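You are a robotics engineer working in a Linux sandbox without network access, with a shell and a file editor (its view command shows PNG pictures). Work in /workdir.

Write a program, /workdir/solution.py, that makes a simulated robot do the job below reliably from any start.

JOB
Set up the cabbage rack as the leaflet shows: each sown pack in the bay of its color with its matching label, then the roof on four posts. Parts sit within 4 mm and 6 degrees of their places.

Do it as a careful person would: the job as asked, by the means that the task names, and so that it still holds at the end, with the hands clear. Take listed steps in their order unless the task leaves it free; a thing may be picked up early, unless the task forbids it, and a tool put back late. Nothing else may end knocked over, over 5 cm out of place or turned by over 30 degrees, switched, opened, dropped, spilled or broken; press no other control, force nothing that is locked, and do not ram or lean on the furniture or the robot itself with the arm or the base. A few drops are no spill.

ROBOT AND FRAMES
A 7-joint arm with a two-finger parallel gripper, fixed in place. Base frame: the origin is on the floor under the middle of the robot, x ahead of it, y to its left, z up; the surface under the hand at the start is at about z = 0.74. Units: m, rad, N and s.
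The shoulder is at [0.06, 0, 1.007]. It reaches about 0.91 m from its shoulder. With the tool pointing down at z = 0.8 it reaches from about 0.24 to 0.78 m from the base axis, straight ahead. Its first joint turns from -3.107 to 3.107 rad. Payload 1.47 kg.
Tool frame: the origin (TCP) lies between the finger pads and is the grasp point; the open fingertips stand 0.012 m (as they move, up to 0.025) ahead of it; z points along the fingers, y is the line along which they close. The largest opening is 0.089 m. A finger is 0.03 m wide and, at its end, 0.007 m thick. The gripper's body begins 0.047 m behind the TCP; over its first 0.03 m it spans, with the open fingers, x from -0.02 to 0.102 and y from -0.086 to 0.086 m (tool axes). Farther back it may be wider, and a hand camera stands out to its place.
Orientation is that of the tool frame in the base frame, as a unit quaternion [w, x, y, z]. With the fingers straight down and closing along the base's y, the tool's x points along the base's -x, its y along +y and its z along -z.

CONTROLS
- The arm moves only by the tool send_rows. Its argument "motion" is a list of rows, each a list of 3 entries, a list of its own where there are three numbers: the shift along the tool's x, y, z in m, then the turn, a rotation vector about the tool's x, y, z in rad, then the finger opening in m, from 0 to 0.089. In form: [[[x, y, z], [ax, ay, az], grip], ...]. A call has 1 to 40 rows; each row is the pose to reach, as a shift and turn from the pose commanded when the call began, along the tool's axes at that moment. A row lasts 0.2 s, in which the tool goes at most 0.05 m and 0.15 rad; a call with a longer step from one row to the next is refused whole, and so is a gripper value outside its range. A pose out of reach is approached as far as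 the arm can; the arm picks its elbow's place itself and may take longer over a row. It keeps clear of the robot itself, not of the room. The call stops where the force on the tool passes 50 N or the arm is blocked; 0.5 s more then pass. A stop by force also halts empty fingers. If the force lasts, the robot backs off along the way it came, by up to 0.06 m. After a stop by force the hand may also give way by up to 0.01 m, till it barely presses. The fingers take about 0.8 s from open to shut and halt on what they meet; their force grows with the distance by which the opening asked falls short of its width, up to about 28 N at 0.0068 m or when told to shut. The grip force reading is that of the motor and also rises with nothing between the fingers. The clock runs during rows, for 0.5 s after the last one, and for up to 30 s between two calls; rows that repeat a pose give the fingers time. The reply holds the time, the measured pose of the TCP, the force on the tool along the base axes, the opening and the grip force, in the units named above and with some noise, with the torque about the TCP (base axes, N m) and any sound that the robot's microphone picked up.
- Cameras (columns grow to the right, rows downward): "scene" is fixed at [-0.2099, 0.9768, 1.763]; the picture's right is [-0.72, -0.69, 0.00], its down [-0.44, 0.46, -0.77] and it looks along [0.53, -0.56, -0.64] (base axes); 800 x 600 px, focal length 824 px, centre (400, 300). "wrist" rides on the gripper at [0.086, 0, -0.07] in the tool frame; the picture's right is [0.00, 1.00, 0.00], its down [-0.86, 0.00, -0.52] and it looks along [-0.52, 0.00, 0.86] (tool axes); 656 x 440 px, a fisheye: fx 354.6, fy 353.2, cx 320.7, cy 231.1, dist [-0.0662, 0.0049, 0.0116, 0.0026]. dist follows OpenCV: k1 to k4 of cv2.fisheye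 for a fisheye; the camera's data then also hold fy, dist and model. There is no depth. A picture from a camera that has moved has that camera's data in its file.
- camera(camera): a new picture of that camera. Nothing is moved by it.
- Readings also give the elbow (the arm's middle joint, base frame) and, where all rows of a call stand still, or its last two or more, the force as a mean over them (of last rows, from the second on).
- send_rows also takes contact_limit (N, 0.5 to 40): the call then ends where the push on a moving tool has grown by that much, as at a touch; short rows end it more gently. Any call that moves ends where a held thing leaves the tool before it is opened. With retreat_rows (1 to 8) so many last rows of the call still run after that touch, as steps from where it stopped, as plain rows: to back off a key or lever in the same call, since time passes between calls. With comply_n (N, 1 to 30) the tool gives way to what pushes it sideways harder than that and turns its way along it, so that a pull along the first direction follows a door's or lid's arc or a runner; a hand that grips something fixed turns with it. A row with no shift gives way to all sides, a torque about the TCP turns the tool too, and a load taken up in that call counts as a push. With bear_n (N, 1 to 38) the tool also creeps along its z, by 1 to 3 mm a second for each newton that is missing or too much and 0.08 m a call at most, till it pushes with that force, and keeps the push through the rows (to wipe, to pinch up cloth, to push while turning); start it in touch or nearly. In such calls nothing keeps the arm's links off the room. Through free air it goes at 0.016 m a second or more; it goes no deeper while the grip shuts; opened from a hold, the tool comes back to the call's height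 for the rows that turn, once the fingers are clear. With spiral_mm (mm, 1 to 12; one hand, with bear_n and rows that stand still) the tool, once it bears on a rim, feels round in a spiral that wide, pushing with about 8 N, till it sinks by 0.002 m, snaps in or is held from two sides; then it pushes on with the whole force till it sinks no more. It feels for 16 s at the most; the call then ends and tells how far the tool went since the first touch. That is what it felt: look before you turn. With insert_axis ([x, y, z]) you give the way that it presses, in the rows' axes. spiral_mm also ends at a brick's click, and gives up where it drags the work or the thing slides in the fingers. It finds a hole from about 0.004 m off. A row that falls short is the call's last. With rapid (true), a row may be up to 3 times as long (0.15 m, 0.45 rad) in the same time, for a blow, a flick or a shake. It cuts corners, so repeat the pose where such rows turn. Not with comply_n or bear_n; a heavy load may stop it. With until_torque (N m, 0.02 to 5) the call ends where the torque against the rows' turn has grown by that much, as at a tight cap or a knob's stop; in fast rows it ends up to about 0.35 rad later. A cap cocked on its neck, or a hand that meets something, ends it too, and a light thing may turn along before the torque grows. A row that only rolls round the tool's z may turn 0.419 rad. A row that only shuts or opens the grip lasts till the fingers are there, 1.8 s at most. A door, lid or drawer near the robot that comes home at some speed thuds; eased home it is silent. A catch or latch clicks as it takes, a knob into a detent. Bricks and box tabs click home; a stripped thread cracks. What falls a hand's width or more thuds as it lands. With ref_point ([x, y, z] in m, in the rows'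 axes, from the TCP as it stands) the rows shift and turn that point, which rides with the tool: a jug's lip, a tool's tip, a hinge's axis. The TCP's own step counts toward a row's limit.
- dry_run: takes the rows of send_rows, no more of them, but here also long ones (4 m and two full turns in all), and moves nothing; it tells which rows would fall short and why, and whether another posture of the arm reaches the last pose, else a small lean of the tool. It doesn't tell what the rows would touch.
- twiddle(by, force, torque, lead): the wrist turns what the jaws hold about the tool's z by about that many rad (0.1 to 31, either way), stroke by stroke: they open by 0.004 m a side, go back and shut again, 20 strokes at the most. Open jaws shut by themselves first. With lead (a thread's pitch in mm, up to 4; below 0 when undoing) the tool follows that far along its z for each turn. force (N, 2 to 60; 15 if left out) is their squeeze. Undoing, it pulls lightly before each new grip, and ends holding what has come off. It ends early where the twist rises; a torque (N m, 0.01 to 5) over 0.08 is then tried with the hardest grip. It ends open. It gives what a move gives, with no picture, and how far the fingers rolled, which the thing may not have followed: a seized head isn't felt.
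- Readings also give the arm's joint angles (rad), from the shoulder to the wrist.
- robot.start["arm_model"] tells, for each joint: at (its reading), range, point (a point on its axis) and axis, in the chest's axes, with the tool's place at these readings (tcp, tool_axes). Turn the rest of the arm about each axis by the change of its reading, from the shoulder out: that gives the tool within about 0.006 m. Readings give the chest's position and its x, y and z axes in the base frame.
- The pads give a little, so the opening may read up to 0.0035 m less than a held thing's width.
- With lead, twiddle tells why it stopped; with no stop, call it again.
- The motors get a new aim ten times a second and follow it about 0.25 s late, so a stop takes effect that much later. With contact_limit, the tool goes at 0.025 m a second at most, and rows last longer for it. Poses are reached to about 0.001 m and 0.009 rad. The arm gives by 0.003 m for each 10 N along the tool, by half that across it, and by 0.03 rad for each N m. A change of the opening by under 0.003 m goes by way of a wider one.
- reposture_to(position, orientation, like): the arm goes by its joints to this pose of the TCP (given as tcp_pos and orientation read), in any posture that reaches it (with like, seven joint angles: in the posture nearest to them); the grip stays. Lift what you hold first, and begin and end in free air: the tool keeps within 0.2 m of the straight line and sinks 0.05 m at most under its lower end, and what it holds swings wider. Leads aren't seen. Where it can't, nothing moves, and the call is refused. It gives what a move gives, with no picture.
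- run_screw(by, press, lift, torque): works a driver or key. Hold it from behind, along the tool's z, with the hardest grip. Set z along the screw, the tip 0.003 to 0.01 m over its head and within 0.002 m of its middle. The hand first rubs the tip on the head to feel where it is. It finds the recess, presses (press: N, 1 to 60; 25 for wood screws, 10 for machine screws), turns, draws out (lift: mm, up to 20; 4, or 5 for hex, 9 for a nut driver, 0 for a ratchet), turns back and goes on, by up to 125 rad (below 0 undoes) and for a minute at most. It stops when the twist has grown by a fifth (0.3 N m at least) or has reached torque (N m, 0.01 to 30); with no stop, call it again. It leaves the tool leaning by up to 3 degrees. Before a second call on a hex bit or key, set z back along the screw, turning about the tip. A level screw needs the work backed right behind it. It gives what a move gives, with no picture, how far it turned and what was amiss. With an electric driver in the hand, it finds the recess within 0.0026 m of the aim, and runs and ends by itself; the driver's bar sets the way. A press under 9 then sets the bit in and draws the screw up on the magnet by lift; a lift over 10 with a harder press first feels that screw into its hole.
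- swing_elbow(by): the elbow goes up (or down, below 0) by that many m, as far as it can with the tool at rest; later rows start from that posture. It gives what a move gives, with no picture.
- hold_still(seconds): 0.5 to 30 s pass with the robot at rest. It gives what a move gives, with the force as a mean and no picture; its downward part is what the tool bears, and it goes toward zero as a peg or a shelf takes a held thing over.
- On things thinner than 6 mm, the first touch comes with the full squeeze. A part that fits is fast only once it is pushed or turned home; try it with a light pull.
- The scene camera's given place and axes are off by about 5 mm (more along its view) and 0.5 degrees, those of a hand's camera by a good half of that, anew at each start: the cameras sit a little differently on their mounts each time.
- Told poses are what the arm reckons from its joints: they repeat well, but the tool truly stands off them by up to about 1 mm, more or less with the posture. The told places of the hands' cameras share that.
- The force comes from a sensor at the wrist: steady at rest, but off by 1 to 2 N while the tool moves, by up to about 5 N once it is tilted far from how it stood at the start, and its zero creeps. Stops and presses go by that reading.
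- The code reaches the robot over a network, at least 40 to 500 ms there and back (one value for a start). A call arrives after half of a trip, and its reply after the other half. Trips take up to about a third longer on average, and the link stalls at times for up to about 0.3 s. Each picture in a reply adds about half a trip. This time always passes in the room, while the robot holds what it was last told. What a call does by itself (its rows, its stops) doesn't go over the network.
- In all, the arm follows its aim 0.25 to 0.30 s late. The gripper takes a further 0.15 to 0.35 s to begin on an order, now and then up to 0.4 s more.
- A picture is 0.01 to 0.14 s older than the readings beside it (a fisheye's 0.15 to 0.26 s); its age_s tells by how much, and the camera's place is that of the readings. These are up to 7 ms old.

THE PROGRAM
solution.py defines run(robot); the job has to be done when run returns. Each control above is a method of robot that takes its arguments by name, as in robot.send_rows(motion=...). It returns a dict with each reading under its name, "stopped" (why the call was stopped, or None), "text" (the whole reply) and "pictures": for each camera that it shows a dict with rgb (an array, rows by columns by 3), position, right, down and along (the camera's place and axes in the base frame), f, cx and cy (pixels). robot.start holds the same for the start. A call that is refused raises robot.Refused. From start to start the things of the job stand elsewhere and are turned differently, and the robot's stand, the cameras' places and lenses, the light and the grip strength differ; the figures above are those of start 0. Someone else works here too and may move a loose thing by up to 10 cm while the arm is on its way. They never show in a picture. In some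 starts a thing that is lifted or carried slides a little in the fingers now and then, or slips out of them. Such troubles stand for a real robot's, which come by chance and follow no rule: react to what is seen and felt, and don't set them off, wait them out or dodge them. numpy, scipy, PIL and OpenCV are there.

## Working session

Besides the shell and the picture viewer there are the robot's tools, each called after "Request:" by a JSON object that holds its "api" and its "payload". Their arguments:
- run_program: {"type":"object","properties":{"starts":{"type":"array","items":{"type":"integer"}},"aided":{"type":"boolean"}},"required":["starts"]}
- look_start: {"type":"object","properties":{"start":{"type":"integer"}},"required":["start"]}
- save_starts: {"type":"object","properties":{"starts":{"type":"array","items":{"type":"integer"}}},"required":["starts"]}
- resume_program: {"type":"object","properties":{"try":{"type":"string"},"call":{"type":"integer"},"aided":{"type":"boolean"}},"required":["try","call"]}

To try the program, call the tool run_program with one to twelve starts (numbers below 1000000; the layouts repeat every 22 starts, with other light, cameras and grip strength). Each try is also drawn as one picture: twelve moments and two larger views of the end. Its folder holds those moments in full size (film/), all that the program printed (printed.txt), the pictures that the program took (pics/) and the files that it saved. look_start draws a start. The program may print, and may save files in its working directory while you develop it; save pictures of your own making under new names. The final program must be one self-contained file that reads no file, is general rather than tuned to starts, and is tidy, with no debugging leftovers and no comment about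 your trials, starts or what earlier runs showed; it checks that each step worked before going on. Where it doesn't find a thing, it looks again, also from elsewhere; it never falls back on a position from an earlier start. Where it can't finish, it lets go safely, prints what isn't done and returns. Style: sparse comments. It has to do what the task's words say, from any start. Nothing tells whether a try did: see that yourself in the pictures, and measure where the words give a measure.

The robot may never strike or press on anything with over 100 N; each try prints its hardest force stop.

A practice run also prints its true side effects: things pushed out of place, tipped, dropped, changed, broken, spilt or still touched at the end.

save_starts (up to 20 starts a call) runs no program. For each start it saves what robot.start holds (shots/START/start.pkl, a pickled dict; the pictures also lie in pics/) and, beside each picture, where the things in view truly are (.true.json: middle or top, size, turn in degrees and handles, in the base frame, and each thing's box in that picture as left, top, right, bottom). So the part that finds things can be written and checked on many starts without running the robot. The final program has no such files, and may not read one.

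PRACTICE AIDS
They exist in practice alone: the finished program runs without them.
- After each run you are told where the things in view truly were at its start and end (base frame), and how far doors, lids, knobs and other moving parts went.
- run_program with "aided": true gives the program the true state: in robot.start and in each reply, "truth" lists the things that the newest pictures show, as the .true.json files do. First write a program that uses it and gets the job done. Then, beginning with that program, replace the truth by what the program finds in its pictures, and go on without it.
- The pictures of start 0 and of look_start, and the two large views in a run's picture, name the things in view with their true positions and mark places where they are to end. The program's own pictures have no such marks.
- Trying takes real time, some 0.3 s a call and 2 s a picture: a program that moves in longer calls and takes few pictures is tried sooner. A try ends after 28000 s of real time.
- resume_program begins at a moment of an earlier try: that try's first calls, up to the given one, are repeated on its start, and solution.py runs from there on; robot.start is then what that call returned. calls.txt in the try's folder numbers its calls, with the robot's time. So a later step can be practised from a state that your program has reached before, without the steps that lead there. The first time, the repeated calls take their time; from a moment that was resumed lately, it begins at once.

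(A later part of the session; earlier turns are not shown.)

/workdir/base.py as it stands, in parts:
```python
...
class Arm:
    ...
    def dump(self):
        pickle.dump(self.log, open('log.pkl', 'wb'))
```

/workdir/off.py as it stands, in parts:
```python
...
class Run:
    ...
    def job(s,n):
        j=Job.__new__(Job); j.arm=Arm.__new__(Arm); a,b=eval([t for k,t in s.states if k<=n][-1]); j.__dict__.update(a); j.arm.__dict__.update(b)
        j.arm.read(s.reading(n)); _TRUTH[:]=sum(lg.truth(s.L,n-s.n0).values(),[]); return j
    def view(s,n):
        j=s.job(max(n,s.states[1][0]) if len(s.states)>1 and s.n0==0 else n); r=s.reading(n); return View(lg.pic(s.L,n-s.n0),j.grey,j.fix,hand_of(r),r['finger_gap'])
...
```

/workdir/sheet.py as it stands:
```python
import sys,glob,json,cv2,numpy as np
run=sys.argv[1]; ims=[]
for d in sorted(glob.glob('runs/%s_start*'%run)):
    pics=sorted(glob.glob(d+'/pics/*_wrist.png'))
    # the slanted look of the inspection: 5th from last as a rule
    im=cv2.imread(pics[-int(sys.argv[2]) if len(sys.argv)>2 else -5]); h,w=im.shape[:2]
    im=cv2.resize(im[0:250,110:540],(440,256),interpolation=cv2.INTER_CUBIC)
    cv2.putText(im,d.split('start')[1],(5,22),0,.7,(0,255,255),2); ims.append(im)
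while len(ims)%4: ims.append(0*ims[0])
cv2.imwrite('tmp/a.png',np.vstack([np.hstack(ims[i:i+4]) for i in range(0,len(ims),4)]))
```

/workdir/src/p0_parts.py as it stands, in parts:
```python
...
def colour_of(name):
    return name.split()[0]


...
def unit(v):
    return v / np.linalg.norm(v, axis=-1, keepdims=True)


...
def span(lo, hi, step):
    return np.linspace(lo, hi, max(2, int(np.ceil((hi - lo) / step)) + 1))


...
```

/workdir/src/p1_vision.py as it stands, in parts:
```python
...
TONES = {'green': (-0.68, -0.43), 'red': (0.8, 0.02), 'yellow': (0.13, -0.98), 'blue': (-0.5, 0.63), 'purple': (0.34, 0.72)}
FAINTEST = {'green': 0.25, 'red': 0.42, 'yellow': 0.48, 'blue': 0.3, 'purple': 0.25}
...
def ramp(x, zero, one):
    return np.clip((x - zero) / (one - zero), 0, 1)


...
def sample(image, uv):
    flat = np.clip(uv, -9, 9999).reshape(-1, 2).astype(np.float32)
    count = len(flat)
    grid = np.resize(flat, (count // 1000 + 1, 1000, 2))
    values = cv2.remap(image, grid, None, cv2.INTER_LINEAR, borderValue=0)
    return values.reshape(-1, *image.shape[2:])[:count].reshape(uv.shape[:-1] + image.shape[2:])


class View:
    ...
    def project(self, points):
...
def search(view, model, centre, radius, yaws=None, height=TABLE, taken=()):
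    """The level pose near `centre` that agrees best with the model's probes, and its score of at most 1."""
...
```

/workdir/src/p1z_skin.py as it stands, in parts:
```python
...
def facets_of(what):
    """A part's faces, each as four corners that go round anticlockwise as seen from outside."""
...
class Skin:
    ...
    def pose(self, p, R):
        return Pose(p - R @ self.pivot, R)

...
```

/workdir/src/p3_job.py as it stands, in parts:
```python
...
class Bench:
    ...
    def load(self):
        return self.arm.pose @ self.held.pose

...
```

View /workdir/tmp/a.png

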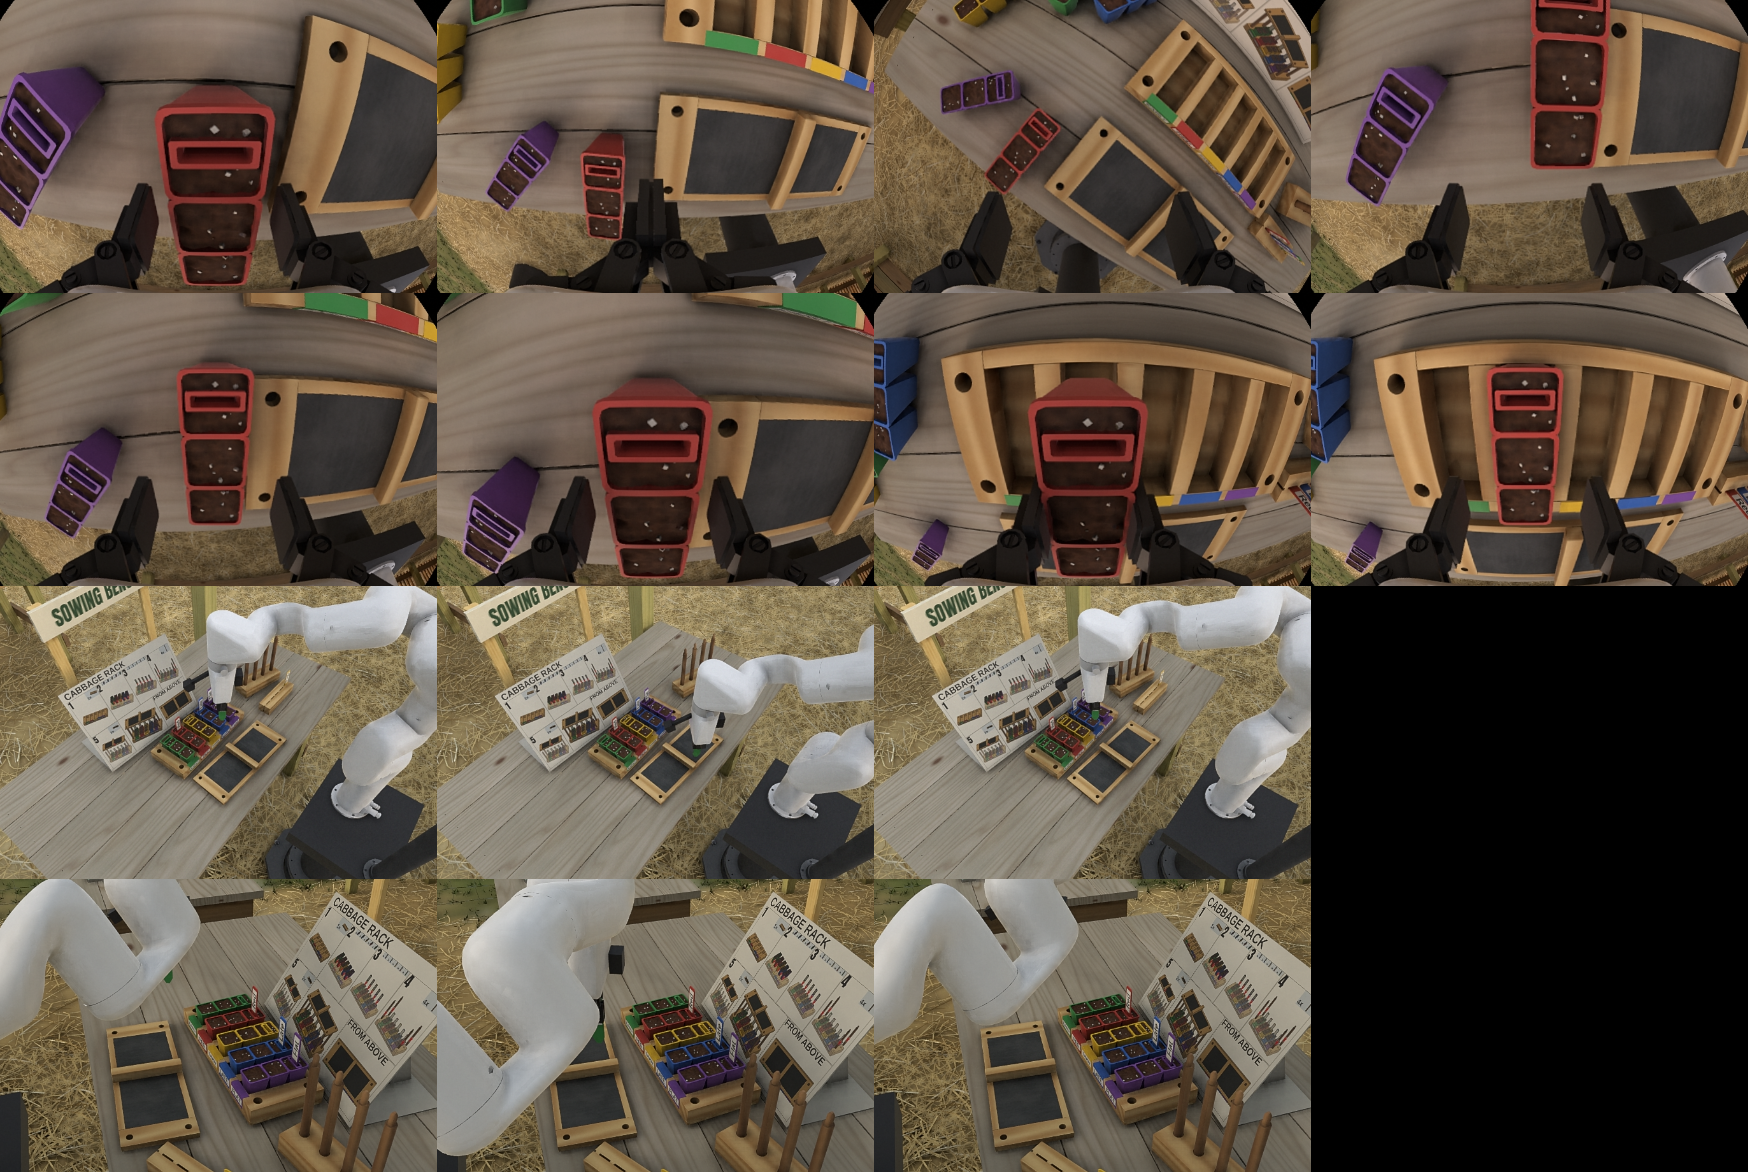

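```bash
cd /workdir && grep -n -A22 'def label_end' src/*.py | cut -d- -f3- | cut -c1-170; python - <<'E'
import glob,cv2,numpy as np,re
ims=[]
for s,a,b in ((173,196,230),(177,227,262)):
    ps=[p for p in sorted(glob.glob('runs/045_start%d/pics/*wrist.png'%s)) if a<=int(p.split('/')[-1][:3])<=b]
    print([p.split('/')[-1][:3] for p in ps])
    for p in ps[:8]:
        im=cv2.imread(p)[130:380,221:421]; cv2.putText(im,p.split('/')[-1][:3],(5,22),0,.7,(0,255,255),2); ims.append(im)
    while len(ims)%8: ims.append(0*ims[0])
cv2.imwrite('tmp/a.png',np.vstack([np.hstack(ims[i:i+8]) for i in range(0,len(ims),8)]))
E
grep -h 'held label ' runs/04[02]_start*/notes.txt runs/034_start*/notes.txt runs/035_start*/notes.txt | grep -v edges | awk '{v=$5<0?-$5:$5; if (v>=5.5) print}' | cut -c1-100 | head -40
```

```text
src/p1z_skin.py:209:def label_end(view, name, pose, grip):
    """How far beyond its expected end a label reaches that is seen edge on and held at the point `grip`."""
    eye, normal = view.camera.p, pose.R[:, 1]
    outward = unit(np.cross(pose.p - eye, normal))
    outward *= np.sign((pose.p - grip) @ outward)
    end = max(pose(np.vstack(facets_of('label'))), key=lambda corner: unit(corner - eye) @ outward)
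    ticks = span(-0.025, 0.025, 0.0005)
    uv = view.project(end + ticks[:, None, None] * outward + span(-0.006, 0.006, 0.0005)[:, None] * normal)
    shown, clear = sample(view.material(colour_of(name)), uv), sample(view.clear, uv).min(axis=1)
    return ticks[np.argmax(np.cumsum((shown[:, 6:-6].max(axis=1) - 0.3) * (1 - shown[:, [0, -1]].max(axis=1)) * clear))]


['196', '199', '205', '209', '211', '215', '217', '221', '223']
['229', '236', '240', '242', '246', '248', '252', '254']
455 933s    held label -12 T[0.7 -1.0 -0.4 y-0.2 t2]!tilt0
414 944s    held label -25 T[12.5 3.5 31.9 y-0.4 t17]!tilt0
155 320s    held label -8 T[-0.4 -2.1 0.1 y-0.3 t0]
216 462s    held label 6.5 T[0.1 2.4 16.2 y0.5 t0]
222 482s    held label -16 T[-0.0 0.8 0.0 y-0.8 t2]!tilt0
```

View /workdir/tmp/a.png

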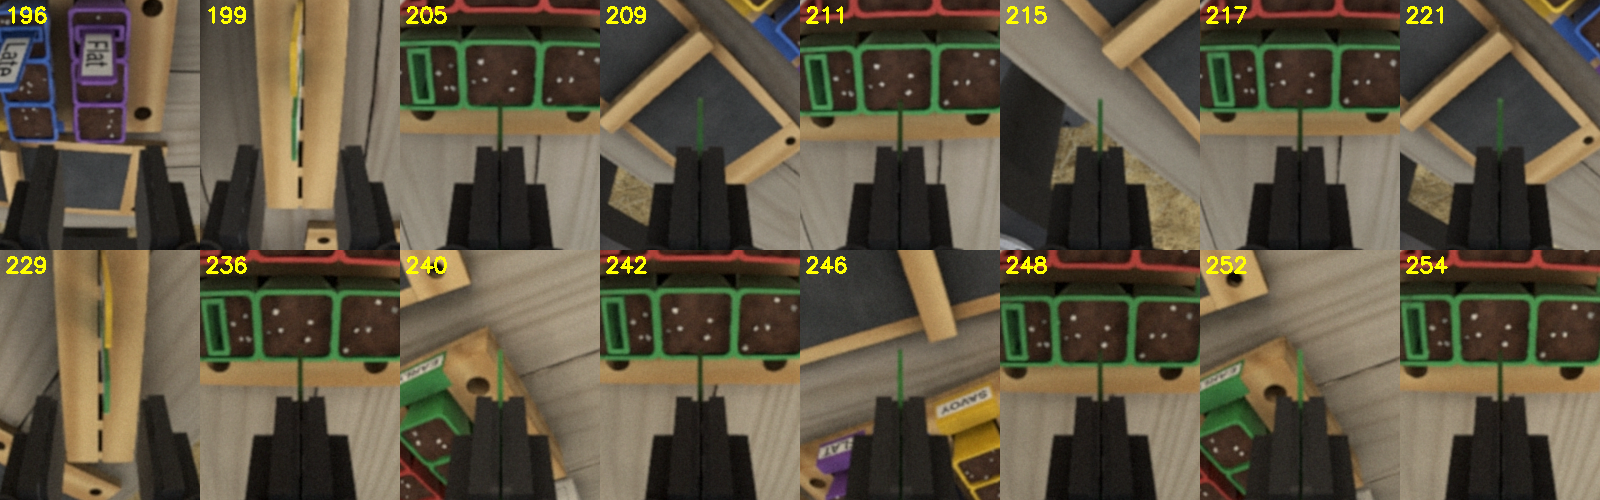

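```bash
cd /workdir && cat off.py | head -60; grep -n -A28 'def material' src/p1_vision.py | cut -c1-170; grep -n -B1 -A12 '^HUES\|^COLOURS' src/p0_parts.py src/p1_vision.py | cut -c1-170 | head -40
```

```text
# offline helpers: the dev build's names, and views from a run's log
import sys; sys.path.insert(0,'/workdir')
exec(''.join(open('/workdir/src/'+f).read() for f in sorted(__import__('os').listdir('/workdir/src')) if f[0]=='p'))
exec(open('/workdir/src/dev.py').read())
import lg
def hand_of(r):
    q=r['orientation']; return Pose(r['tcp_pos'],Rotation.from_quat([*q[1:],q[0]]).as_matrix())
class Run:
    def __init__(s,name,n0=0):
        s.start,s.L=lg.load(name); s.n0=n0
        s.states=[(int(l.split(' ',1)[0]),l.split(' ',1)[1]) for l in open(f'/workdir/runs/{name}/states.txt').read().split('\n')]
        s.n0=s.states[0][0]
    def reading(s,n): return next(c[2] for c in s.L[:n-s.n0][::-1] if 'tcp_pos' in c[2])
    def job(s,n):
        j=Job.__new__(Job); j.arm=Arm.__new__(Arm); a,b=eval([t for k,t in s.states if k<=n][-1]); j.__dict__.update(a); j.arm.__dict__.update(b)
        j.arm.read(s.reading(n)); _TRUTH[:]=sum(lg.truth(s.L,n-s.n0).values(),[]); return j
    def view(s,n):
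        j=s.job(max(n,s.states[1][0]) if len(s.states)>1 and s.n0==0 else n); r=s.reading(n); return View(lg.pic(s.L,n-s.n0),j.grey,j.fix,hand_of(r),r['finger_gap'])
def draw(view,model,pose,out='/workdir/tmp/a.png',k=2):
    im=cv2.resize(np.clip(view.image*150,0,255).astype(np.uint8)[...,::-1],None,fx=k,fy=k)
    pts,n,at,found=find_edges(view,model,pose,0.001); uv=view.project(pose(pts)); good=found&(abs((uv*n).sum(1)-at)<1)
    for p,g in zip(uv,good): cv2.circle(im,tuple(np.round((p+.5)*k-.5).astype(int).tolist()),1,(0,255,0) if g else (0,0,255),-1)
    if out: cv2.imwrite(out,im)
    return im
def show(views,name,pose,out='/workdir/tmp/a.png',k=2,half=130):
    ims=[]
    for v in views:
        im=np.clip(v.image*150,0,255).astype(np.uint8)[...,::-1].copy(); im[v.clear<.5]//=2
        c=v.project(pose(centre_of(name))); M=np.array([[k,0,half*k-c[0]*k],[0,k,half*k-c[1]*k]])
        im=cv2.warpAffine(im,M,(2*half*k,2*half*k))
        F=facets_of(kind(name))
        if kind(name)=='label': F=F+[np.array([(-.009,s*.001,.041),(.009,s*.001,.041),(.009,s*.001,.093),(-.009,s*.001,.093)])[::-s] for s in (-1,1)]
        for f in F:
            if (v.camera.p-pose(f[0]))@pose.R@np.cross(f[2]-f[0],f[3]-f[1])>0:
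                pts=np.vstack([np.linspace(f[i-1],f[i],6) for i in range(4)]); uv=v.project(pose(pts))@M[:,:2].T+M[:,2]
                cv2.polylines(im,[np.round(uv).astype(np.int32)],True,(255,0,255),1)
        ims.append(im)
    if out: cv2.imwrite(out,np.hstack(ims))
    return np.hstack(ims)
97:    def material(self, name):
98-        """How much each pixel looks like a material, 0 to 1."""
99-        if name not in self.maps:
100-            self.maps[name] = np.uint8(255 * self.classify(name))
101-        return self.maps[name] * np.float32(1 / 255)
102-
103-    def classify(self, name):
104-        if name in TONES:
105-            a, b = TONES[name]
106-            along, across = (self.a * a + self.b * b) / (a * a + b * b), (self.a * b - self.b * a) / (a * a + b * b)
107-            return (ramp(along, FAINTEST[name], FAINTEST[name] + 0.2) * ramp(abs(across) - 0.25 * along, 0.2, 0.1)
108-                    * ramp(self.value, 0.2, 0.3))
109-        if name.endswith(' rim'):
110-            return cv2.dilate(self.material(name[:-4]), np.ones((3, 3)))
111-        if name.endswith(' patch'):
112-            frame = self.material(name[:-6])
113-            framed = cv2.morphologyEx(frame, cv2.MORPH_CLOSE, np.ones((29, 29))) * self.near_tone(-0.04, 0.06, 0.17) * ramp(self.value, 0.55, 0.7)
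114-            return np.maximum(cv2.morphologyEx(np.maximum(self.material('white'), framed), cv2.MORPH_CLOSE, np.ones((5, 5))), EVEN) * (1 - frame)
115-        value = self.value
116-        return {'vivid': lambda: np.max([self.material(c) for c in COLOURS], axis=0),
117-                'wood': lambda: self.near_tone(0.15, -0.29, 0.15) * ramp(value, 0.75, 0.95),
118-                'post': lambda: np.maximum(self.near_tone(0.28, -0.28, 0.11) * ramp(value, 1.2, 1.0),
119-                                           self.near_tone(0.215, -0.185, 0.06) * ramp(value, 1.15, 1.0) * ramp(value, 0.35, 0.45)),
120-                'timber': lambda: self.near_tone(0.2, -0.3, 0.18),
121-                'soil': lambda: self.near_tone(0.26, -0.09, 0.22) * ramp(value, 0.85, 0.65),
122-                'dark': lambda: ramp(value, 0.95, 0.75),
123-                'panel': lambda: self.near_tone(-0.08, 0.12, 0.11) * ramp(value, 0.95, 0.8),
124-                'bench': lambda: self.near_tone(0, 0, 0.12) * ramp(value, 0.35, 0.5),
125-                'white': lambda: self.near_tone(0, 0, 0.13) * ramp(value, 1.12, 1.26)}[name]()
src/p0_parts.py-17-DEG = np.pi / 180
src/p0_parts.py:18:COLOURS = ('green', 'red', 'yellow', 'blue', 'purple')
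src/p0_parts.py-19-PACKS, LABELS = [colour + ' pack' for colour in COLOURS], [colour + ' label' for colour in COLOURS]
src/p0_parts.py-20-POSTS = ['first post', 'second post', 'third post', 'fourth post']
src/p0_parts.py-21-PARTS = PACKS + LABELS + POSTS + ['roof']
src/p0_parts.py-22-STANDING = ['rack', 'roof', 'post block', 'label block'] + PACKS
src/p0_parts.py-23-
src/p0_parts.py-24-# Every part has its origin in the middle of its foot; the rack's +y is its back, a pack's +y its slot end.
src/p0_parts.py-25-RACK_SIZE, BAY_PITCH, RACK_FLOOR, BLOCK_FLOOR = (0.35, 0.15, 0.04), 0.058, 0.01, 0.006
src/p0_parts.py-26-HOLES = [(-0.156, 0.052), (0.156, 0.052), (-0.156, -0.052), (0.156, -0.052)]
src/p0_parts.py-27-PACK_SIZE, CELL_PITCH, SLOT_Y, SLOT_FLOOR = (0.042, 0.124, 0.058), 0.041, 0.0432, 0.022
src/p0_parts.py-28-PACK_TAPER = 0.007
src/p0_parts.py-29-LABEL_SIZE, LABEL_BLOCK_SIZE = (0.022, 0.002, 0.1), (0.172, 0.05, 0.036)
src/p0_parts.py-30-LABEL_SEATS = (-0.064, -0.032, 0.0, 0.032, 0.064)
```

```bash
cd /workdir && cat > tl2.py <<'E'
from off import *
import glob,re,pickle
out=[]
for d in sorted(glob.glob('runs/03[1-5]_start*')+glob.glob('runs/04[02]_start*')):
    try: lines=[l for l in open(d+'/notes.txt') if re.search(r'held label -?\d',l)]; R=Run(d[5:])
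    except Exception as e: continue
    for l in lines:
        n=int(l.split()[0])
        try: j=R.job(n); v=R.view(n); name=j.held.name; pose=j.load
        except Exception as e: continue
        eye, normal = v.camera.p, pose.R[:, 1]
        outward = unit(np.cross(pose.p - eye, normal)); outward *= np.sign((pose.p - j.arm.pose.p) @ outward)
        end = max(pose(np.vstack(facets_of('label'))), key=lambda corner: unit(corner - eye) @ outward)
        ticks = span(-0.025, 0.025, 0.0005)
        uv = v.project(end + ticks[:, None, None] * outward + span(-0.006, 0.006, 0.0005)[:, None] * normal)
        a,b=TONES[colour_of(name)]; c=colour_of(name)
        along, across = (v.a * a + v.b * b) / (a * a + b * b), (v.a * b - v.b * a) / (a * a + b * b)
        tone=ramp(along, FAINTEST[c], FAINTEST[c] + 0.2) * ramp(abs(across) - 0.25 * along, 0.2, 0.1)
        maps=[sample(np.float32(tone*ramp(v.value,*r)),uv) for r in ((.2,.3),(.12,.2),(.05,.1))]
        out.append((d[5:],n,name,l.split('held label')[1].strip(),maps,sample(v.clear,uv).min(axis=1),sample(np.float32(v.value),uv),sample(np.float32(along),uv)))
pickle.dump(out,open('tmp/ends.pkl','wb')); print(len(out))
E
timeout 570 python tl2.py; python - <<'E'
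import pickle,numpy as np
O=pickle.load(open('/workdir/tmp/ends.pkl','rb')); t=np.arange(-25,25.1,.5)
def end(s,c,th): return t[np.argmax(np.cumsum((s[:,6:-6].max(1)-th)*(1-s[:,[0,-1]].max(1))*c))]
for r,n,name,txt,maps,c,val,al in O:
    e=[end(m,c,th) for m in maps for th in (.3,.15)]
    if max(map(abs,e))>=4: print(r,n,name[:5],e,txt[:50])
E
```

```text
250
031_start17 182 blue  [np.float64(-25.0), np.float64(-2.0), np.float64(-25.0), np.float64(-2.0), np.float64(-25.0), np.float64(-2.0)] -25 T[-0.4 -2.2 2.3 y-0.3 t0]
031_start17 188 blue  [np.float64(-25.0), np.float64(0.0), np.float64(-25.0), np.float64(0.0), np.float64(-25.0), np.float64(0.0)] -25 T[0.0 -1.4 0.3 y0.0 t1]
031_start17 194 blue  [np.float64(-25.0), np.float64(-25.0), np.float64(-25.0), np.float64(-25.0), np.float64(-25.0), np.float64(-25.0)] -25 T[-0.4 -0.6 -0.4 y-0.0 t1]
031_start17 200 blue  [np.float64(-25.0), np.float64(-25.0), np.float64(-25.0), np.float64(-25.0), np.float64(-25.0), np.float64(-25.0)] -25 T[0.2 -0.7 -1.2 y-0.1 t1]
031_start3 225 green [np.float64(-25.0), np.float64(-25.0), np.float64(-25.0), np.float64(-25.0), np.float64(-25.0), np.float64(-25.0)] -25 T[-0.3 -1.2 0.0 y-0.1 t0]
032_start88 208 purpl [np.float64(-25.0), np.float64(-25.0), np.float64(-25.0), np.float64(-25.0), np.float64(-25.0), np.float64(-25.0)] -25 T[13.8 13.4 43.9 y-3.2 t22]!tilt1
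032_start88 214 purpl [np.float64(-25.0), np.float64(-25.0), np.float64(-25.0), np.float64(-25.0), np.float64(-25.0), np.float64(-25.0)] -25 T[25.8 -20.3 38.3 y10.9 t40]!tilt0
032_start89 253 blue  [np.float64(-15.0), np.float64(-14.5), np.float64(-15.0), np.float64(-14.5), np.float64(-15.0), np.float64(-14.5)] -15 T[0.8 -3.7 4.4 y0.4 t5]!tilt0
034_start100 155 purpl [np.float64(-8.0), np.float64(-8.0), np.float64(-8.0), np.float64(-8.0), np.float64(-8.0), np.float64(-8.0)] -8 T[-0.4 -2.1 0.1 y-0.3 t0]
035_start121 216 green [np.float64(6.5), np.float64(6.5), np.float64(6.5), np.float64(6.5), np.float64(6.5), np.float64(6.5)] 6.5 T[0.1 2.4 16.2 y0.5 t0]
035_start121 222 green [np.float64(-16.0), np.float64(-15.0), np.float64(-16.0), np.float64(-15.0), np.float64(-16.0), np.float64(-15.0)] -16 T[-0.0 0.8 0.0 y-0.8 t2]!tilt0
042_start158 455 green [np.float64(-12.0), np.float64(-9.5), np.float64(-12.0), np.float64(-9.5), np.float64(-12.0), np.float64(-9.5)] -12 T[0.7 -1.0 -0.4 y-0.2 t2]!tilt0
042_start160 414 blue  [np.float64(-25.0), np.float64(-25.0), np.float64(-25.0), np.float64(-25.0), np.float64(-25.0), np.float64(-25.0)] -25 T[12.5 3.5 31.9 y-0.4 t17]!tilt0
```

```bash
cd /workdir
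cmp solution.py old/solution_045.py
```

```text
(no output)
```

Request:
{"api": "run_program", "payload": {"starts": [178,179,180,181,182,183,184,185,186,187,188,189]}}

```text
start 178: the program ran to its end; ended at 631 s after 348 calls; force stops 0; side effects: none; picture: runs/046_start178/film.png
truly, at the start (base frame, m): rack base middle [0.638, 0.131, 0.76], turned -94.0 degrees; green cell pack middle [0.805, 0.399, 0.769], turned 13.0 degrees; green stake label middle [0.422, -0.201, 0.796], turned -83.0 degrees; red cell pack middle [0.568, 0.494, 0.769], turned 18.0 degrees; red stake label middle [0.41, -0.105, 0.796], turned -83.0 degrees; yellow cell pack middle [0.702, 0.536, 0.769], turned -102.0 degrees; yellow stake label middle [0.426, -0.232, 0.796], turned -83.0 degrees; blue cell pack middle [0.629, 0.363, 0.769], turned -91.0 degrees; blue stake label middle [0.411, -0.137, 0.796], turned -83.0 degrees; purple cell pack middle [0.409, 0.531, 0.769], turned 21.0 degrees; purple stake label middle [0.416, -0.169, 0.796], turned -83.0 degrees; roof post middle [0.582, -0.141, 0.849], turned -59.0 degrees; roof post middle [0.607, -0.182, 0.849], turned -59.0 degrees; roof post middle [0.632, -0.223, 0.849], turned -59.0 degrees; roof post middle [0.656, -0.264, 0.849], turned -59.0 degrees; rack roof middle [0.403, 0.152, 0.757], turned -88.0 degrees
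truly, at the end (base frame, m): rack base middle [0.638, 0.131, 0.76], turned -94.0 degrees; green cell pack middle [0.648, 0.246, 0.779], turned -94.0 degrees; green stake label middle [0.692, 0.243, 0.822], turned -94.0 degrees; red cell pack middle [0.643, 0.188, 0.779], turned -95.0 degrees; yellow cell pack middle [0.638, 0.132, 0.779], turned -94.0 degrees; blue cell pack middle [0.633, 0.072, 0.779], turned -95.0 degrees; purple cell pack middle [0.629, 0.014, 0.779], turned -95.0 degrees; roof post middle [0.702, 0.282, 0.853], turned -19.0 degrees; roof post middle [0.678, -0.028, 0.853], turned -50.0 degrees; roof post middle [0.598, 0.291, 0.853], turned -19.0 degrees; roof post middle [0.574, -0.02, 0.853], turned -34.0 degrees; rack roof middle [0.639, 0.131, 0.952], turned -94.0 degrees; leaflet middle [0.867, 0.094, 0.873], turned -94.0 degrees
The cabbage rack is set up.

start 179: the program ran to its end; ended at 682 s after 331 calls; force stops 0; side effects: none; picture: runs/046_start179/film.png
truly, at the start (base frame, m): rack base middle [0.615, 0.122, 0.76], turned -88.0 degrees; green cell pack middle [0.53, 0.532, 0.769], turned -179.0 degrees; green stake label middle [0.486, -0.203, 0.796], turned -94.0 degrees; red cell pack middle [0.411, 0.412, 0.769], turned -87.0 degrees; red stake label middle [0.493, -0.107, 0.796], turned -94.0 degrees; yellow cell pack middle [0.724, 0.578, 0.769], turned 81.0 degrees; yellow stake label middle [0.484, -0.235, 0.796], turned -94.0 degrees; blue cell pack middle [0.63, 0.351, 0.769], turned -93.0 degrees; blue stake label middle [0.488, -0.139, 0.796], turned -94.0 degrees; purple cell pack middle [0.442, 0.561, 0.769], turned 179.0 degrees; purple stake label middle [0.486, -0.171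, 0.796], turned -94.0 degrees; roof post middle [0.605, -0.131, 0.849], turned -99.0 degrees; roof post middle [0.598, -0.179, 0.849], turned -99.0 degrees; roof post middle [0.59, -0.226, 0.849], turned -99.0 degrees; roof post middle [0.583, -0.274, 0.849], turned -99.0 degrees; rack roof middle [0.416, 0.169, 0.757], turned -93.0 degrees
truly, at the end (base frame, m): rack base middle [0.615, 0.122, 0.76], turned -88.0 degrees; green cell pack middle [0.611, 0.236, 0.779], turned -88.0 degrees; green stake label middle [0.654, 0.237, 0.822], turned -87.0 degrees; red cell pack middle [0.613, 0.181, 0.779], turned -87.0 degrees; red stake label middle [0.656, 0.183, 0.822], turned -87.0 degrees; yellow cell pack middle [0.614, 0.12, 0.779], turned -88.0 degrees; blue cell pack middle [0.618, 0.062, 0.779], turned -88.0 degrees; purple cell pack middle [0.619, 0.005, 0.779], turned -88.0 degrees; roof post middle [0.661, 0.28, 0.853], turned -42.0 degrees; roof post middle [0.673, -0.032, 0.853], turned -73.0 degrees; roof post middle [0.557, 0.275, 0.853], turned -28.0 degrees; roof post middle [0.569, -0.037, 0.853], turned -73.0 degrees; rack roof middle [0.616, 0.123, 0.952], turned -88.0 degrees
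The cabbage rack is set up.

start 180: the program ran to its end; ended at 652 s after 318 calls; force stops 0; side effects: none; picture: runs/046_start180/film.png
truly, at the start (base frame, m): rack base middle [0.598, 0.078, 0.76], turned -98.0 degrees; green cell pack middle [0.624, 0.445, 0.769], turned -84.0 degrees; green stake label middle [0.388, -0.211, 0.796], turned -87.0 degrees; red cell pack middle [0.38, 0.362, 0.769], turned -117.0 degrees; red stake label middle [0.382, -0.115, 0.796], turned -87.0 degrees; yellow cell pack middle [0.677, 0.532, 0.769], turned -95.0 degrees; yellow stake label middle [0.389, -0.243, 0.796], turned -87.0 degrees; blue cell pack middle [0.667, 0.338, 0.769], turned -54.0 degrees; blue stake label middle [0.382, -0.148, 0.796], turned -87.0 degrees; purple cell pack middle [0.439, 0.567, 0.769], turned 100.0 degrees; purple stake label middle [0.383, -0.18, 0.796], turned -87.0 degrees; roof post middle [0.596, -0.199, 0.849], turned -83.0 degrees; roof post middle [0.603, -0.247, 0.849], turned -83.0 degrees; roof post middle [0.609, -0.294, 0.849], turned -83.0 degrees; roof post middle [0.615, -0.342, 0.849], turned -83.0 degrees; rack roof middle [0.406, 0.11, 0.757], turned -90.0 degrees
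truly, at the end (base frame, m): rack base middle [0.598, 0.078, 0.76], turned -98.0 degrees; green cell pack middle [0.616, 0.195, 0.779], turned -98.0 degrees; green stake label middle [0.659, 0.19, 0.822], turned -99.0 degrees; red cell pack middle [0.606, 0.137, 0.779], turned -99.0 degrees; yellow cell pack middle [0.6, 0.077, 0.779], turned -98.0 degrees; yellow stake label middle [0.644, 0.071, 0.822], turned -98.0 degrees; blue cell pack middle [0.589, 0.02, 0.779], turned -99.0 degrees; blue stake label middle [0.632, 0.013, 0.822], turned -99.0 degrees; purple cell pack middle [0.583, -0.038, 0.779], turned -98.0 degrees; purple stake label middle [0.627, -0.045, 0.822], turned -98.0 degrees; roof post middle [0.672, 0.225, 0.853], turned -38.0 degrees; roof post middle [0.627, -0.083, 0.853], turned -68.0 degrees; roof post middle [0.569, 0.24, 0.853], turned -38.0 degrees; roof post middle [0.524, -0.068, 0.853], turned -53.0 degrees; rack roof middle [0.599, 0.078, 0.952], turned -98.0 degrees
The cabbage rack is set up.

start 181: the program ran to its end; ended at 635 s after 325 calls; force stops 0; side effects: none; picture: runs/046_start181/film.png
truly, at the start (base frame, m): rack base middle [0.559, 0.045, 0.76], turned -94.0 degrees; green cell pack middle [0.66, 0.446, 0.769], turned 123.0 degrees; green stake label middle [0.468, -0.314, 0.796], turned -98.0 degrees; red cell pack middle [0.409, 0.274, 0.769], turned -87.0 degrees; red stake label middle [0.482, -0.219, 0.796], turned -98.0 degrees; yellow cell pack middle [0.46, 0.549, 0.769], turned -103.0 degrees; yellow stake label middle [0.463, -0.346, 0.796], turned -98.0 degrees; blue cell pack middle [0.581, 0.312, 0.769], turned -78.0 degrees; blue stake label middle [0.474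, -0.251, 0.796], turned -98.0 degrees; purple cell pack middle [0.42, 0.422, 0.769], turned -126.0 degrees; purple stake label middle [0.47, -0.282, 0.796], turned -98.0 degrees; roof post middle [0.665, -0.214, 0.849], turned -95.0 degrees; roof post middle [0.66, -0.262, 0.849], turned -95.0 degrees; roof post middle [0.656, -0.309, 0.849], turned -95.0 degrees; roof post middle [0.652, -0.357, 0.849], turned -95.0 degrees; rack roof middle [0.337, 0.013, 0.757], turned -95.0 degrees
truly, at the end (base frame, m): rack base middle [0.559, 0.045, 0.76], turned -94.0 degrees; green cell pack middle [0.569, 0.161, 0.779], turned -94.0 degrees; red cell pack middle [0.565, 0.101, 0.779], turned -95.0 degrees; yellow cell pack middle [0.56, 0.045, 0.779], turned -94.0 degrees; purple cell pack middle [0.552, -0.07, 0.779], turned -94.0 degrees; roof post middle [0.622, 0.196, 0.853], turned -49.0 degrees; roof post middle [0.598, -0.115, 0.853], turned -79.0 degrees; roof post middle [0.518, 0.204, 0.853], turned -34.0 degrees; roof post middle [0.495, -0.107, 0.853], turned -79.0 degrees; rack roof middle [0.56, 0.044, 0.952], turned -94.0 degrees; leaflet middle [0.798, 0.122, 0.873], turned -80.0 degrees
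The cabbage rack is set up.

start 182: the program ran to its end; ended at 615 s after 320 calls; force stops 0; side effects: none; picture: runs/046_start182/film.png
truly, at the start (base frame, m): rack base middle [0.605, 0.059, 0.76], turned -93.0 degrees; green cell pack middle [0.711, 0.494, 0.769], turned 74.0 degrees; green stake label middle [0.463, -0.278, 0.796], turned -100.0 degrees; red cell pack middle [0.42, 0.333, 0.769], turned -103.0 degrees; red stake label middle [0.479, -0.184, 0.796], turned -100.0 degrees; yellow cell pack middle [0.546, 0.44, 0.769], turned 7.0 degrees; yellow stake label middle [0.457, -0.31, 0.796], turned -100.0 degrees; blue cell pack middle [0.679, 0.36, 0.769], turned 0.0 degrees; blue stake label middle [0.471, -0.215, 0.796], turned -100.0 degrees; purple cell pack middle [0.438, 0.475, 0.769], turned -164.0 degrees; purple stake label middle [0.466, -0.246, 0.796], turned -100.0 degrees; roof post middle [0.594, -0.197, 0.849], turned -99.0 degrees; roof post middle [0.587, -0.244, 0.849], turned -99.0 degrees; roof post middle [0.58, -0.292, 0.849], turned -99.0 degrees; roof post middle [0.573, -0.339, 0.849], turned -99.0 degrees; rack roof middle [0.413, 0.098, 0.757], turned -90.0 degrees
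truly, at the end (base frame, m): rack base middle [0.605, 0.059, 0.76], turned -93.0 degrees; green cell pack middle [0.614, 0.176, 0.779], turned -93.0 degrees; green stake label middle [0.657, 0.175, 0.822], turned -93.0 degrees; red cell pack middle [0.608, 0.115, 0.779], turned -94.0 degrees; yellow cell pack middle [0.604, 0.06, 0.779], turned -93.0 degrees; blue cell pack middle [0.603, 0.0, 0.779], turned -94.0 degrees; purple cell pack middle [0.6, -0.057, 0.779], turned -93.0 degrees; roof post middle [0.666, 0.212, 0.853], turned -47.0 degrees; roof post middle [0.648, -0.099, 0.853], turned -78.0 degrees; roof post middle [0.562, 0.218, 0.853], turned -34.0 degrees; roof post middle [0.544, -0.094, 0.853], turned -76.0 degrees; rack roof middle [0.606, 0.06, 0.952], turned -93.0 degrees; leaflet middle [0.869, 0.066, 0.873], turned -94.0 degrees
The cabbage rack is set up.

start 183: the program ran to its end; ended at 600 s after 323 calls; force stops 0; side effects: none; picture: runs/046_start183/film.png
truly, at the start (base frame, m): rack base middle [0.564, 0.216, 0.76], turned -87.0 degrees; green cell pack middle [0.591, 0.523, 0.769], turned -98.0 degrees; green stake label middle [0.346, -0.117, 0.796], turned -113.0 degrees; red cell pack middle [0.381, 0.446, 0.769], turned 77.0 degrees; red stake label middle [0.382, -0.029, 0.796], turned -113.0 degrees; yellow cell pack middle [0.687, 0.615, 0.769], turned 116.0 degrees; yellow stake label middle [0.333, -0.147, 0.796], turned -113.0 degrees; blue cell pack middle [0.557, 0.438, 0.769], turned -88.0 degrees; blue stake label middle [0.368, -0.057, 0.796], turned -113.0 degrees; purple cell pack middle [0.365, 0.586, 0.769], turned 33.0 degrees; purple stake label middle [0.355, -0.087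, 0.796], turned -113.0 degrees; roof post middle [0.599, -0.087, 0.849], turned -64.0 degrees; roof post middle [0.62, -0.13, 0.849], turned -64.0 degrees; roof post middle [0.641, -0.173, 0.849], turned -64.0 degrees; roof post middle [0.662, -0.216, 0.849], turned -64.0 degrees; rack roof middle [0.384, 0.209, 0.757], turned -92.0 degrees
truly, at the end (base frame, m): rack base middle [0.564, 0.216, 0.76], turned -87.0 degrees; green cell pack middle [0.557, 0.332, 0.779], turned -87.0 degrees; green stake label middle [0.6, 0.336, 0.822], turned -87.0 degrees; red cell pack middle [0.561, 0.275, 0.779], turned -86.0 degrees; red stake label middle [0.605, 0.278, 0.822], turned -86.0 degrees; yellow cell pack middle [0.564, 0.216, 0.779], turned -87.0 degrees; yellow stake label middle [0.607, 0.219, 0.822], turned -88.0 degrees; blue cell pack middle [0.567, 0.158, 0.779], turned -87.0 degrees; blue stake label middle [0.611, 0.159, 0.822], turned -87.0 degrees; purple cell pack middle [0.57, 0.1, 0.779], turned -87.0 degrees; purple stake label middle [0.614, 0.104, 0.822], turned -87.0 degrees; roof post middle [0.607, 0.375, 0.853], turned -26.0 degrees; roof post middle [0.624, 0.064, 0.853], turned -42.0 degrees; roof post middle [0.503, 0.369, 0.853], turned -12.0 degrees; roof post middle [0.52, 0.058, 0.853], turned -42.0 degrees; rack roof middle [0.564, 0.217, 0.952], turned -87.0 degrees
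The cabbage rack is set up.

start 184: the program ran to its end; ended at 597 s after 307 calls; force stops 0; side effects: none; picture: runs/046_start184/film.png
truly, at the start (base frame, m): rack base middle [0.566, 0.021, 0.76], turned -92.0 degrees; green cell pack middle [0.654, 0.354, 0.769], turned 95.0 degrees; green stake label middle [0.362, -0.271, 0.796], turned -117.0 degrees; red cell pack middle [0.364, 0.305, 0.769], turned -86.0 degrees; red stake label middle [0.405, -0.185, 0.796], turned -117.0 degrees; yellow cell pack middle [0.51, 0.552, 0.769], turned 109.0 degrees; yellow stake label middle [0.348, -0.3, 0.796], turned -117.0 degrees; blue cell pack middle [0.511, 0.287, 0.769], turned -97.0 degrees; blue stake label middle [0.388, -0.213, 0.796], turned -117.0 degrees; purple cell pack middle [0.385, 0.429, 0.769], turned 102.0 degrees; purple stake label middle [0.374, -0.241, 0.796], turned -117.0 degrees; roof post middle [0.647, -0.232, 0.849], turned -111.0 degrees; roof post middle [0.63, -0.277, 0.849], turned -111.0 degrees; roof post middle [0.613, -0.322, 0.849], turned -111.0 degrees; roof post middle [0.595, -0.367, 0.849], turned -111.0 degrees; rack roof middle [0.39, 0.052, 0.757], turned -93.0 degrees
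truly, at the end (base frame, m): rack base middle [0.566, 0.021, 0.76], turned -92.0 degrees; green cell pack middle [0.572, 0.138, 0.779], turned -91.0 degrees; red cell pack middle [0.57, 0.08, 0.779], turned -92.0 degrees; yellow cell pack middle [0.568, 0.022, 0.779], turned -92.0 degrees; blue cell pack middle [0.566, -0.038, 0.779], turned -93.0 degrees; purple cell pack middle [0.564, -0.094, 0.779], turned -91.0 degrees; roof post middle [0.623, 0.175, 0.853], turned -47.0 degrees; roof post middle [0.613, -0.136, 0.853], turned -77.0 degrees; roof post middle [0.519, 0.178, 0.853], turned -47.0 degrees; roof post middle [0.509, -0.134, 0.853], turned -91.0 degrees; rack roof middle [0.568, 0.021, 0.952], turned -92.0 degrees; leaflet middle [0.787, 0.071, 0.873], turned -85.0 degrees
The cabbage rack is set up.

start 185: the program ran to its end; ended at 687 s after 320 calls; force stops 0; side effects: none; picture: runs/046_start185/film.png
truly, at the start (base frame, m): rack base middle [0.545, 0.163, 0.76], turned -93.0 degrees; green cell pack middle [0.476, 0.465, 0.769], turned -87.0 degrees; green stake label middle [0.324, -0.164, 0.796], turned -87.0 degrees; red cell pack middle [0.396, 0.398, 0.769], turned -87.0 degrees; red stake label middle [0.319, -0.068, 0.796], turned -87.0 degrees; yellow cell pack middle [0.57, 0.582, 0.769], turned 110.0 degrees; yellow stake label middle [0.325, -0.196, 0.796], turned -87.0 degrees; blue cell pack middle [0.603, 0.401, 0.769], turned -88.0 degrees; blue stake label middle [0.318, -0.1, 0.796], turned -87.0 degrees; purple cell pack middle [0.383, 0.61, 0.769], turned -13.0 degrees; purple stake label middle [0.319, -0.132, 0.796], turned -87.0 degrees; roof post middle [0.649, -0.116, 0.849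], turned -118.0 degrees; roof post middle [0.627, -0.159, 0.849], turned -118.0 degrees; roof post middle [0.604, -0.201, 0.849], turned -118.0 degrees; roof post middle [0.582, -0.244, 0.849], turned -118.0 degrees; rack roof middle [0.362, 0.168, 0.757], turned -86.0 degrees
truly, at the end (base frame, m): rack base middle [0.545, 0.163, 0.76], turned -93.0 degrees; green cell pack middle [0.553, 0.279, 0.779], turned -92.0 degrees; green stake label middle [0.596, 0.279, 0.822], turned -93.0 degrees; red cell pack middle [0.551, 0.22, 0.779], turned -94.0 degrees; yellow cell pack middle [0.547, 0.163, 0.779], turned -94.0 degrees; blue cell pack middle [0.544, 0.105, 0.779], turned -93.0 degrees; purple cell pack middle [0.54, 0.047, 0.779], turned -94.0 degrees; roof post middle [0.484, 0.01, 0.853], turned -108.0 degrees; roof post middle [0.502, 0.321, 0.853], turned -78.0 degrees; roof post middle [0.588, 0.003, 0.853], turned -109.0 degrees; roof post middle [0.606, 0.315, 0.853], turned -94.0 degrees; rack roof middle [0.547, 0.162, 0.952], turned -93.0 degrees; leaflet middle [0.823, 0.132, 0.873], turned -89.0 degrees
The cabbage rack is set up.

start 186: the program ran to its end; ended at 663 s after 351 calls; force stops 0; side effects: none; picture: runs/046_start186/film.png
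truly, at the start (base frame, m): rack base middle [0.398, 0.467, 0.76], turned -59.0 degrees; green cell pack middle [0.217, 0.773, 0.769], turned 77.0 degrees; green stake label middle [0.52, 0.121, 0.796], turned -12.0 degrees; red cell pack middle [0.069, 0.52, 0.769], turned -42.0 degrees; red stake label middle [0.426, 0.141, 0.796], turned -12.0 degrees; yellow cell pack middle [-0.049, 0.753, 0.769], turned 96.0 degrees; yellow stake label middle [0.552, 0.114, 0.796], turned -12.0 degrees; blue cell pack middle [0.187, 0.61, 0.769], turned -47.0 degrees; blue stake label middle [0.457, 0.132, 0.796], turned -12.0 degrees; purple cell pack middle [0.013, 0.59, 0.769], turned -68.0 degrees; purple stake label middle [0.488, 0.125, 0.796], turned -12.0 degrees; roof post middle [0.602, 0.298, 0.849], turned -44.0 degrees; roof post middle [0.636, 0.264, 0.849], turned -44.0 degrees; roof post middle [0.671, 0.23, 0.849], turned -44.0 degrees; roof post middle [0.705, 0.197, 0.849], turned -44.0 degrees; rack roof middle [0.257, 0.303, 0.757], turned -47.0 degrees
truly, at the end (base frame, m): rack base middle [0.398, 0.467, 0.76], turned -59.0 degrees; green cell pack middle [0.336, 0.565, 0.779], turned -59.0 degrees; red cell pack middle [0.368, 0.516, 0.779], turned -59.0 degrees; yellow cell pack middle [0.397, 0.468, 0.779], turned -58.0 degrees; blue cell pack middle [0.427, 0.416, 0.779], turned -59.0 degrees; purple cell pack middle [0.458, 0.369, 0.779], turned -58.0 degrees; purple stake label middle [0.493, 0.391, 0.822], turned -58.0 degrees; roof post middle [0.361, 0.627, 0.853], turned 1.0 degrees; roof post middle [0.523, 0.361, 0.853], turned -25.0 degrees; roof post middle [0.272, 0.573, 0.853], turned 1.0 degrees; roof post middle [0.434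, 0.306, 0.853], turned -12.0 degrees; rack roof middle [0.398, 0.468, 0.952], turned -58.0 degrees; leaflet middle [0.584, 0.622, 0.873], turned -49.0 degrees
The cabbage rack is set up.

start 187: the program ran to its end; ended at 666 s after 328 calls; force stops 0; side effects: none; picture: runs/046_start187/film.png
truly, at the start (base frame, m): rack base middle [0.581, 0.043, 0.76], turned -93.0 degrees; green cell pack middle [0.572, 0.391, 0.769], turned 63.0 degrees; green stake label middle [0.541, -0.306, 0.796], turned -74.0 degrees; red cell pack middle [0.421, 0.301, 0.769], turned -106.0 degrees; red stake label middle [0.515, -0.214, 0.796], turned -74.0 degrees; yellow cell pack middle [0.65, 0.513, 0.769], turned -118.0 degrees; yellow stake label middle [0.55, -0.337, 0.796], turned -74.0 degrees; blue cell pack middle [0.57, 0.287, 0.769], turned -108.0 degrees; blue stake label middle [0.521, -0.245, 0.796], turned -74.0 degrees; purple cell pack middle [0.422, 0.471, 0.769], turned 97.0 degrees; purple stake label middle [0.53, -0.276, 0.796], turned -74.0 degrees; roof post middle [0.665, -0.228, 0.849], turned -70.0 degrees; roof post middle [0.681, -0.273, 0.849], turned -70.0 degrees; roof post middle [0.697, -0.319, 0.849], turned -70.0 degrees; roof post middle [0.713, -0.364, 0.849], turned -70.0 degrees; rack roof middle [0.395, 0.045, 0.757], turned -92.0 degrees
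truly, at the end (base frame, m): rack base middle [0.581, 0.043, 0.76], turned -93.0 degrees; green cell pack middle [0.587, 0.158, 0.779], turned -93.0 degrees; green stake label middle [0.629, 0.155, 0.822], turned -93.0 degrees; red cell pack middle [0.583, 0.1, 0.779], turned -94.0 degrees; yellow cell pack middle [0.58, 0.042, 0.779], turned -93.0 degrees; yellow stake label middle [0.623, 0.039, 0.822], turned -93.0 degrees; blue cell pack middle [0.578, -0.016, 0.779], turned -93.0 degrees; blue stake label middle [0.621, -0.018, 0.822], turned -93.0 degrees; purple cell pack middle [0.574, -0.073, 0.779], turned -94.0 degrees; purple stake label middle [0.617, -0.077, 0.822], turned -93.0 degrees; roof post middle [0.641, 0.197, 0.853], turned -33.0 degrees; roof post middle [0.625, -0.115, 0.853], turned -63.0 degrees; roof post middle [0.537, 0.202, 0.853], turned -18.0 degrees; roof post middle [0.521, -0.11, 0.853], turned -63.0 degrees; rack roof middle [0.582, 0.044, 0.952], turned -93.0 degrees; leaflet middle [0.856, 0.155, 0.873], turned -83.0 degrees
The cabbage rack is set up.

start 188: the program ran to its end; ended at 799 s after 434 calls; force stops 0; side effects: none; picture: runs/046_start188/film.png
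truly, at the start (base frame, m): rack base middle [0.538, 0.074, 0.76], turned -95.0 degrees; green cell pack middle [0.62, 0.44, 0.769], turned -93.0 degrees; green stake label middle [0.397, -0.26, 0.796], turned -91.0 degrees; red cell pack middle [0.412, 0.604, 0.769], turned 62.0 degrees; red stake label middle [0.398, -0.164, 0.796], turned -91.0 degrees; yellow cell pack middle [0.326, 0.39, 0.769], turned 11.0 degrees; yellow stake label middle [0.396, -0.292, 0.796], turned -91.0 degrees; blue cell pack middle [0.594, 0.343, 0.769], turned -70.0 degrees; blue stake label middle [0.395, -0.196, 0.796], turned -91.0 degrees; purple cell pack middle [0.471, 0.433, 0.769], turned -10.0 degrees; purple stake label middle [0.395, -0.227, 0.796], turned -91.0 degrees; roof post middle [0.712, -0.159, 0.849], turned -106.0 degrees; roof post middle [0.699, -0.205, 0.849], turned -106.0 degrees; roof post middle [0.686, -0.252, 0.849], turned -106.0 degrees; roof post middle [0.672, -0.298, 0.849], turned -106.0 degrees; rack roof middle [0.35, 0.062, 0.757], turned -91.0 degrees
truly, at the end (base frame, m): rack base middle [0.538, 0.074, 0.76], turned -95.0 degrees; green cell pack middle [0.547, 0.189, 0.779], turned -94.0 degrees; green stake label middle [0.59, 0.187, 0.822], turned -95.0 degrees; red cell pack middle [0.542, 0.131, 0.779], turned -95.0 degrees; red stake label middle [0.586, 0.127, 0.822], turned -95.0 degrees; yellow cell pack middle [0.539, 0.074, 0.779], turned -95.0 degrees; yellow stake label middle [0.581, 0.071, 0.822], turned -95.0 degrees; blue cell pack middle [0.532, 0.016, 0.779], turned -96.0 degrees; blue stake label middle [0.576, 0.011, 0.822], turned -95.0 degrees; purple cell pack middle [0.527, -0.041, 0.779], turned -94.0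 degrees; purple stake label middle [0.57, -0.043, 0.822], turned -95.0 degrees; roof post middle [0.576, -0.086, 0.853], turned -95.0 degrees; roof post middle [0.602, 0.225, 0.853], turned 10.0 degrees; roof post middle [0.499, 0.234, 0.853], turned -32.0 degrees; roof post middle [0.472, -0.077, 0.853], turned -80.0 degrees; rack roof middle [0.538, 0.073, 0.952], turned -95.0 degrees
The cabbage rack is set up.

start 189: the program ran to its end; ended at 632 s after 311 calls; force stops 0; side effects: none; picture: runs/046_start189/film.png
truly, at the start (base frame, m): rack base middle [0.546, 0.042, 0.76], turned -96.0 degrees; green cell pack middle [0.505, 0.369, 0.769], turned -92.0 degrees; green stake label middle [0.355, -0.303, 0.796], turned -91.0 degrees; red cell pack middle [0.348, 0.276, 0.769], turned -74.0 degrees; red stake label middle [0.357, -0.207, 0.796], turned -91.0 degrees; yellow cell pack middle [0.641, 0.481, 0.769], turned -95.0 degrees; yellow stake label middle [0.354, -0.335, 0.796], turned -91.0 degrees; blue cell pack middle [0.545, 0.286, 0.769], turned 102.0 degrees; blue stake label middle [0.354, -0.239, 0.796], turned -91.0 degrees; purple cell pack middle [0.35, 0.433, 0.769], turned 76.0 degrees; purple stake label middle [0.353, -0.271, 0.796], turned -91.0 degrees; roof post middle [0.594, -0.24, 0.849], turned -118.0 degrees; roof post middle [0.571, -0.283, 0.849], turned -118.0 degrees; roof post middle [0.548, -0.325, 0.849], turned -118.0 degrees; roof post middle [0.525, -0.367, 0.849], turned -118.0 degrees; rack roof middle [0.343, 0.038, 0.757], turned -89.0 degrees
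truly, at the end (base frame, m): rack base middle [0.546, 0.042, 0.76], turned -96.0 degrees; green cell pack middle [0.56, 0.158, 0.779], turned -96.0 degrees; red cell pack middle [0.554, 0.1, 0.779], turned -96.0 degrees; yellow cell pack middle [0.547, 0.041, 0.779], turned -96.0 degrees; blue cell pack middle [0.541, -0.016, 0.779], turned -96.0 degrees; blue stake label middle [0.584, -0.021, 0.822], turned -96.0 degrees; purple cell pack middle [0.536, -0.074, 0.779], turned -95.0 degrees; purple stake label middle [0.58, -0.076, 0.822], turned -96.0 degrees; roof post middle [0.582, -0.118, 0.853], turned -111.0 degrees; roof post middle [0.613, 0.192, 0.853], turned -6.0 degrees; roof post middle [0.51, 0.202, 0.853], turned -36.0 degrees; roof post middle [0.479, -0.108, 0.853], turned -96.0 degrees; rack roof middle [0.547, 0.041, 0.952], turned -96.0 degrees; leaflet middle [0.821, 0.082, 0.873], turned -86.0 degrees
The cabbage rack is set up.
```

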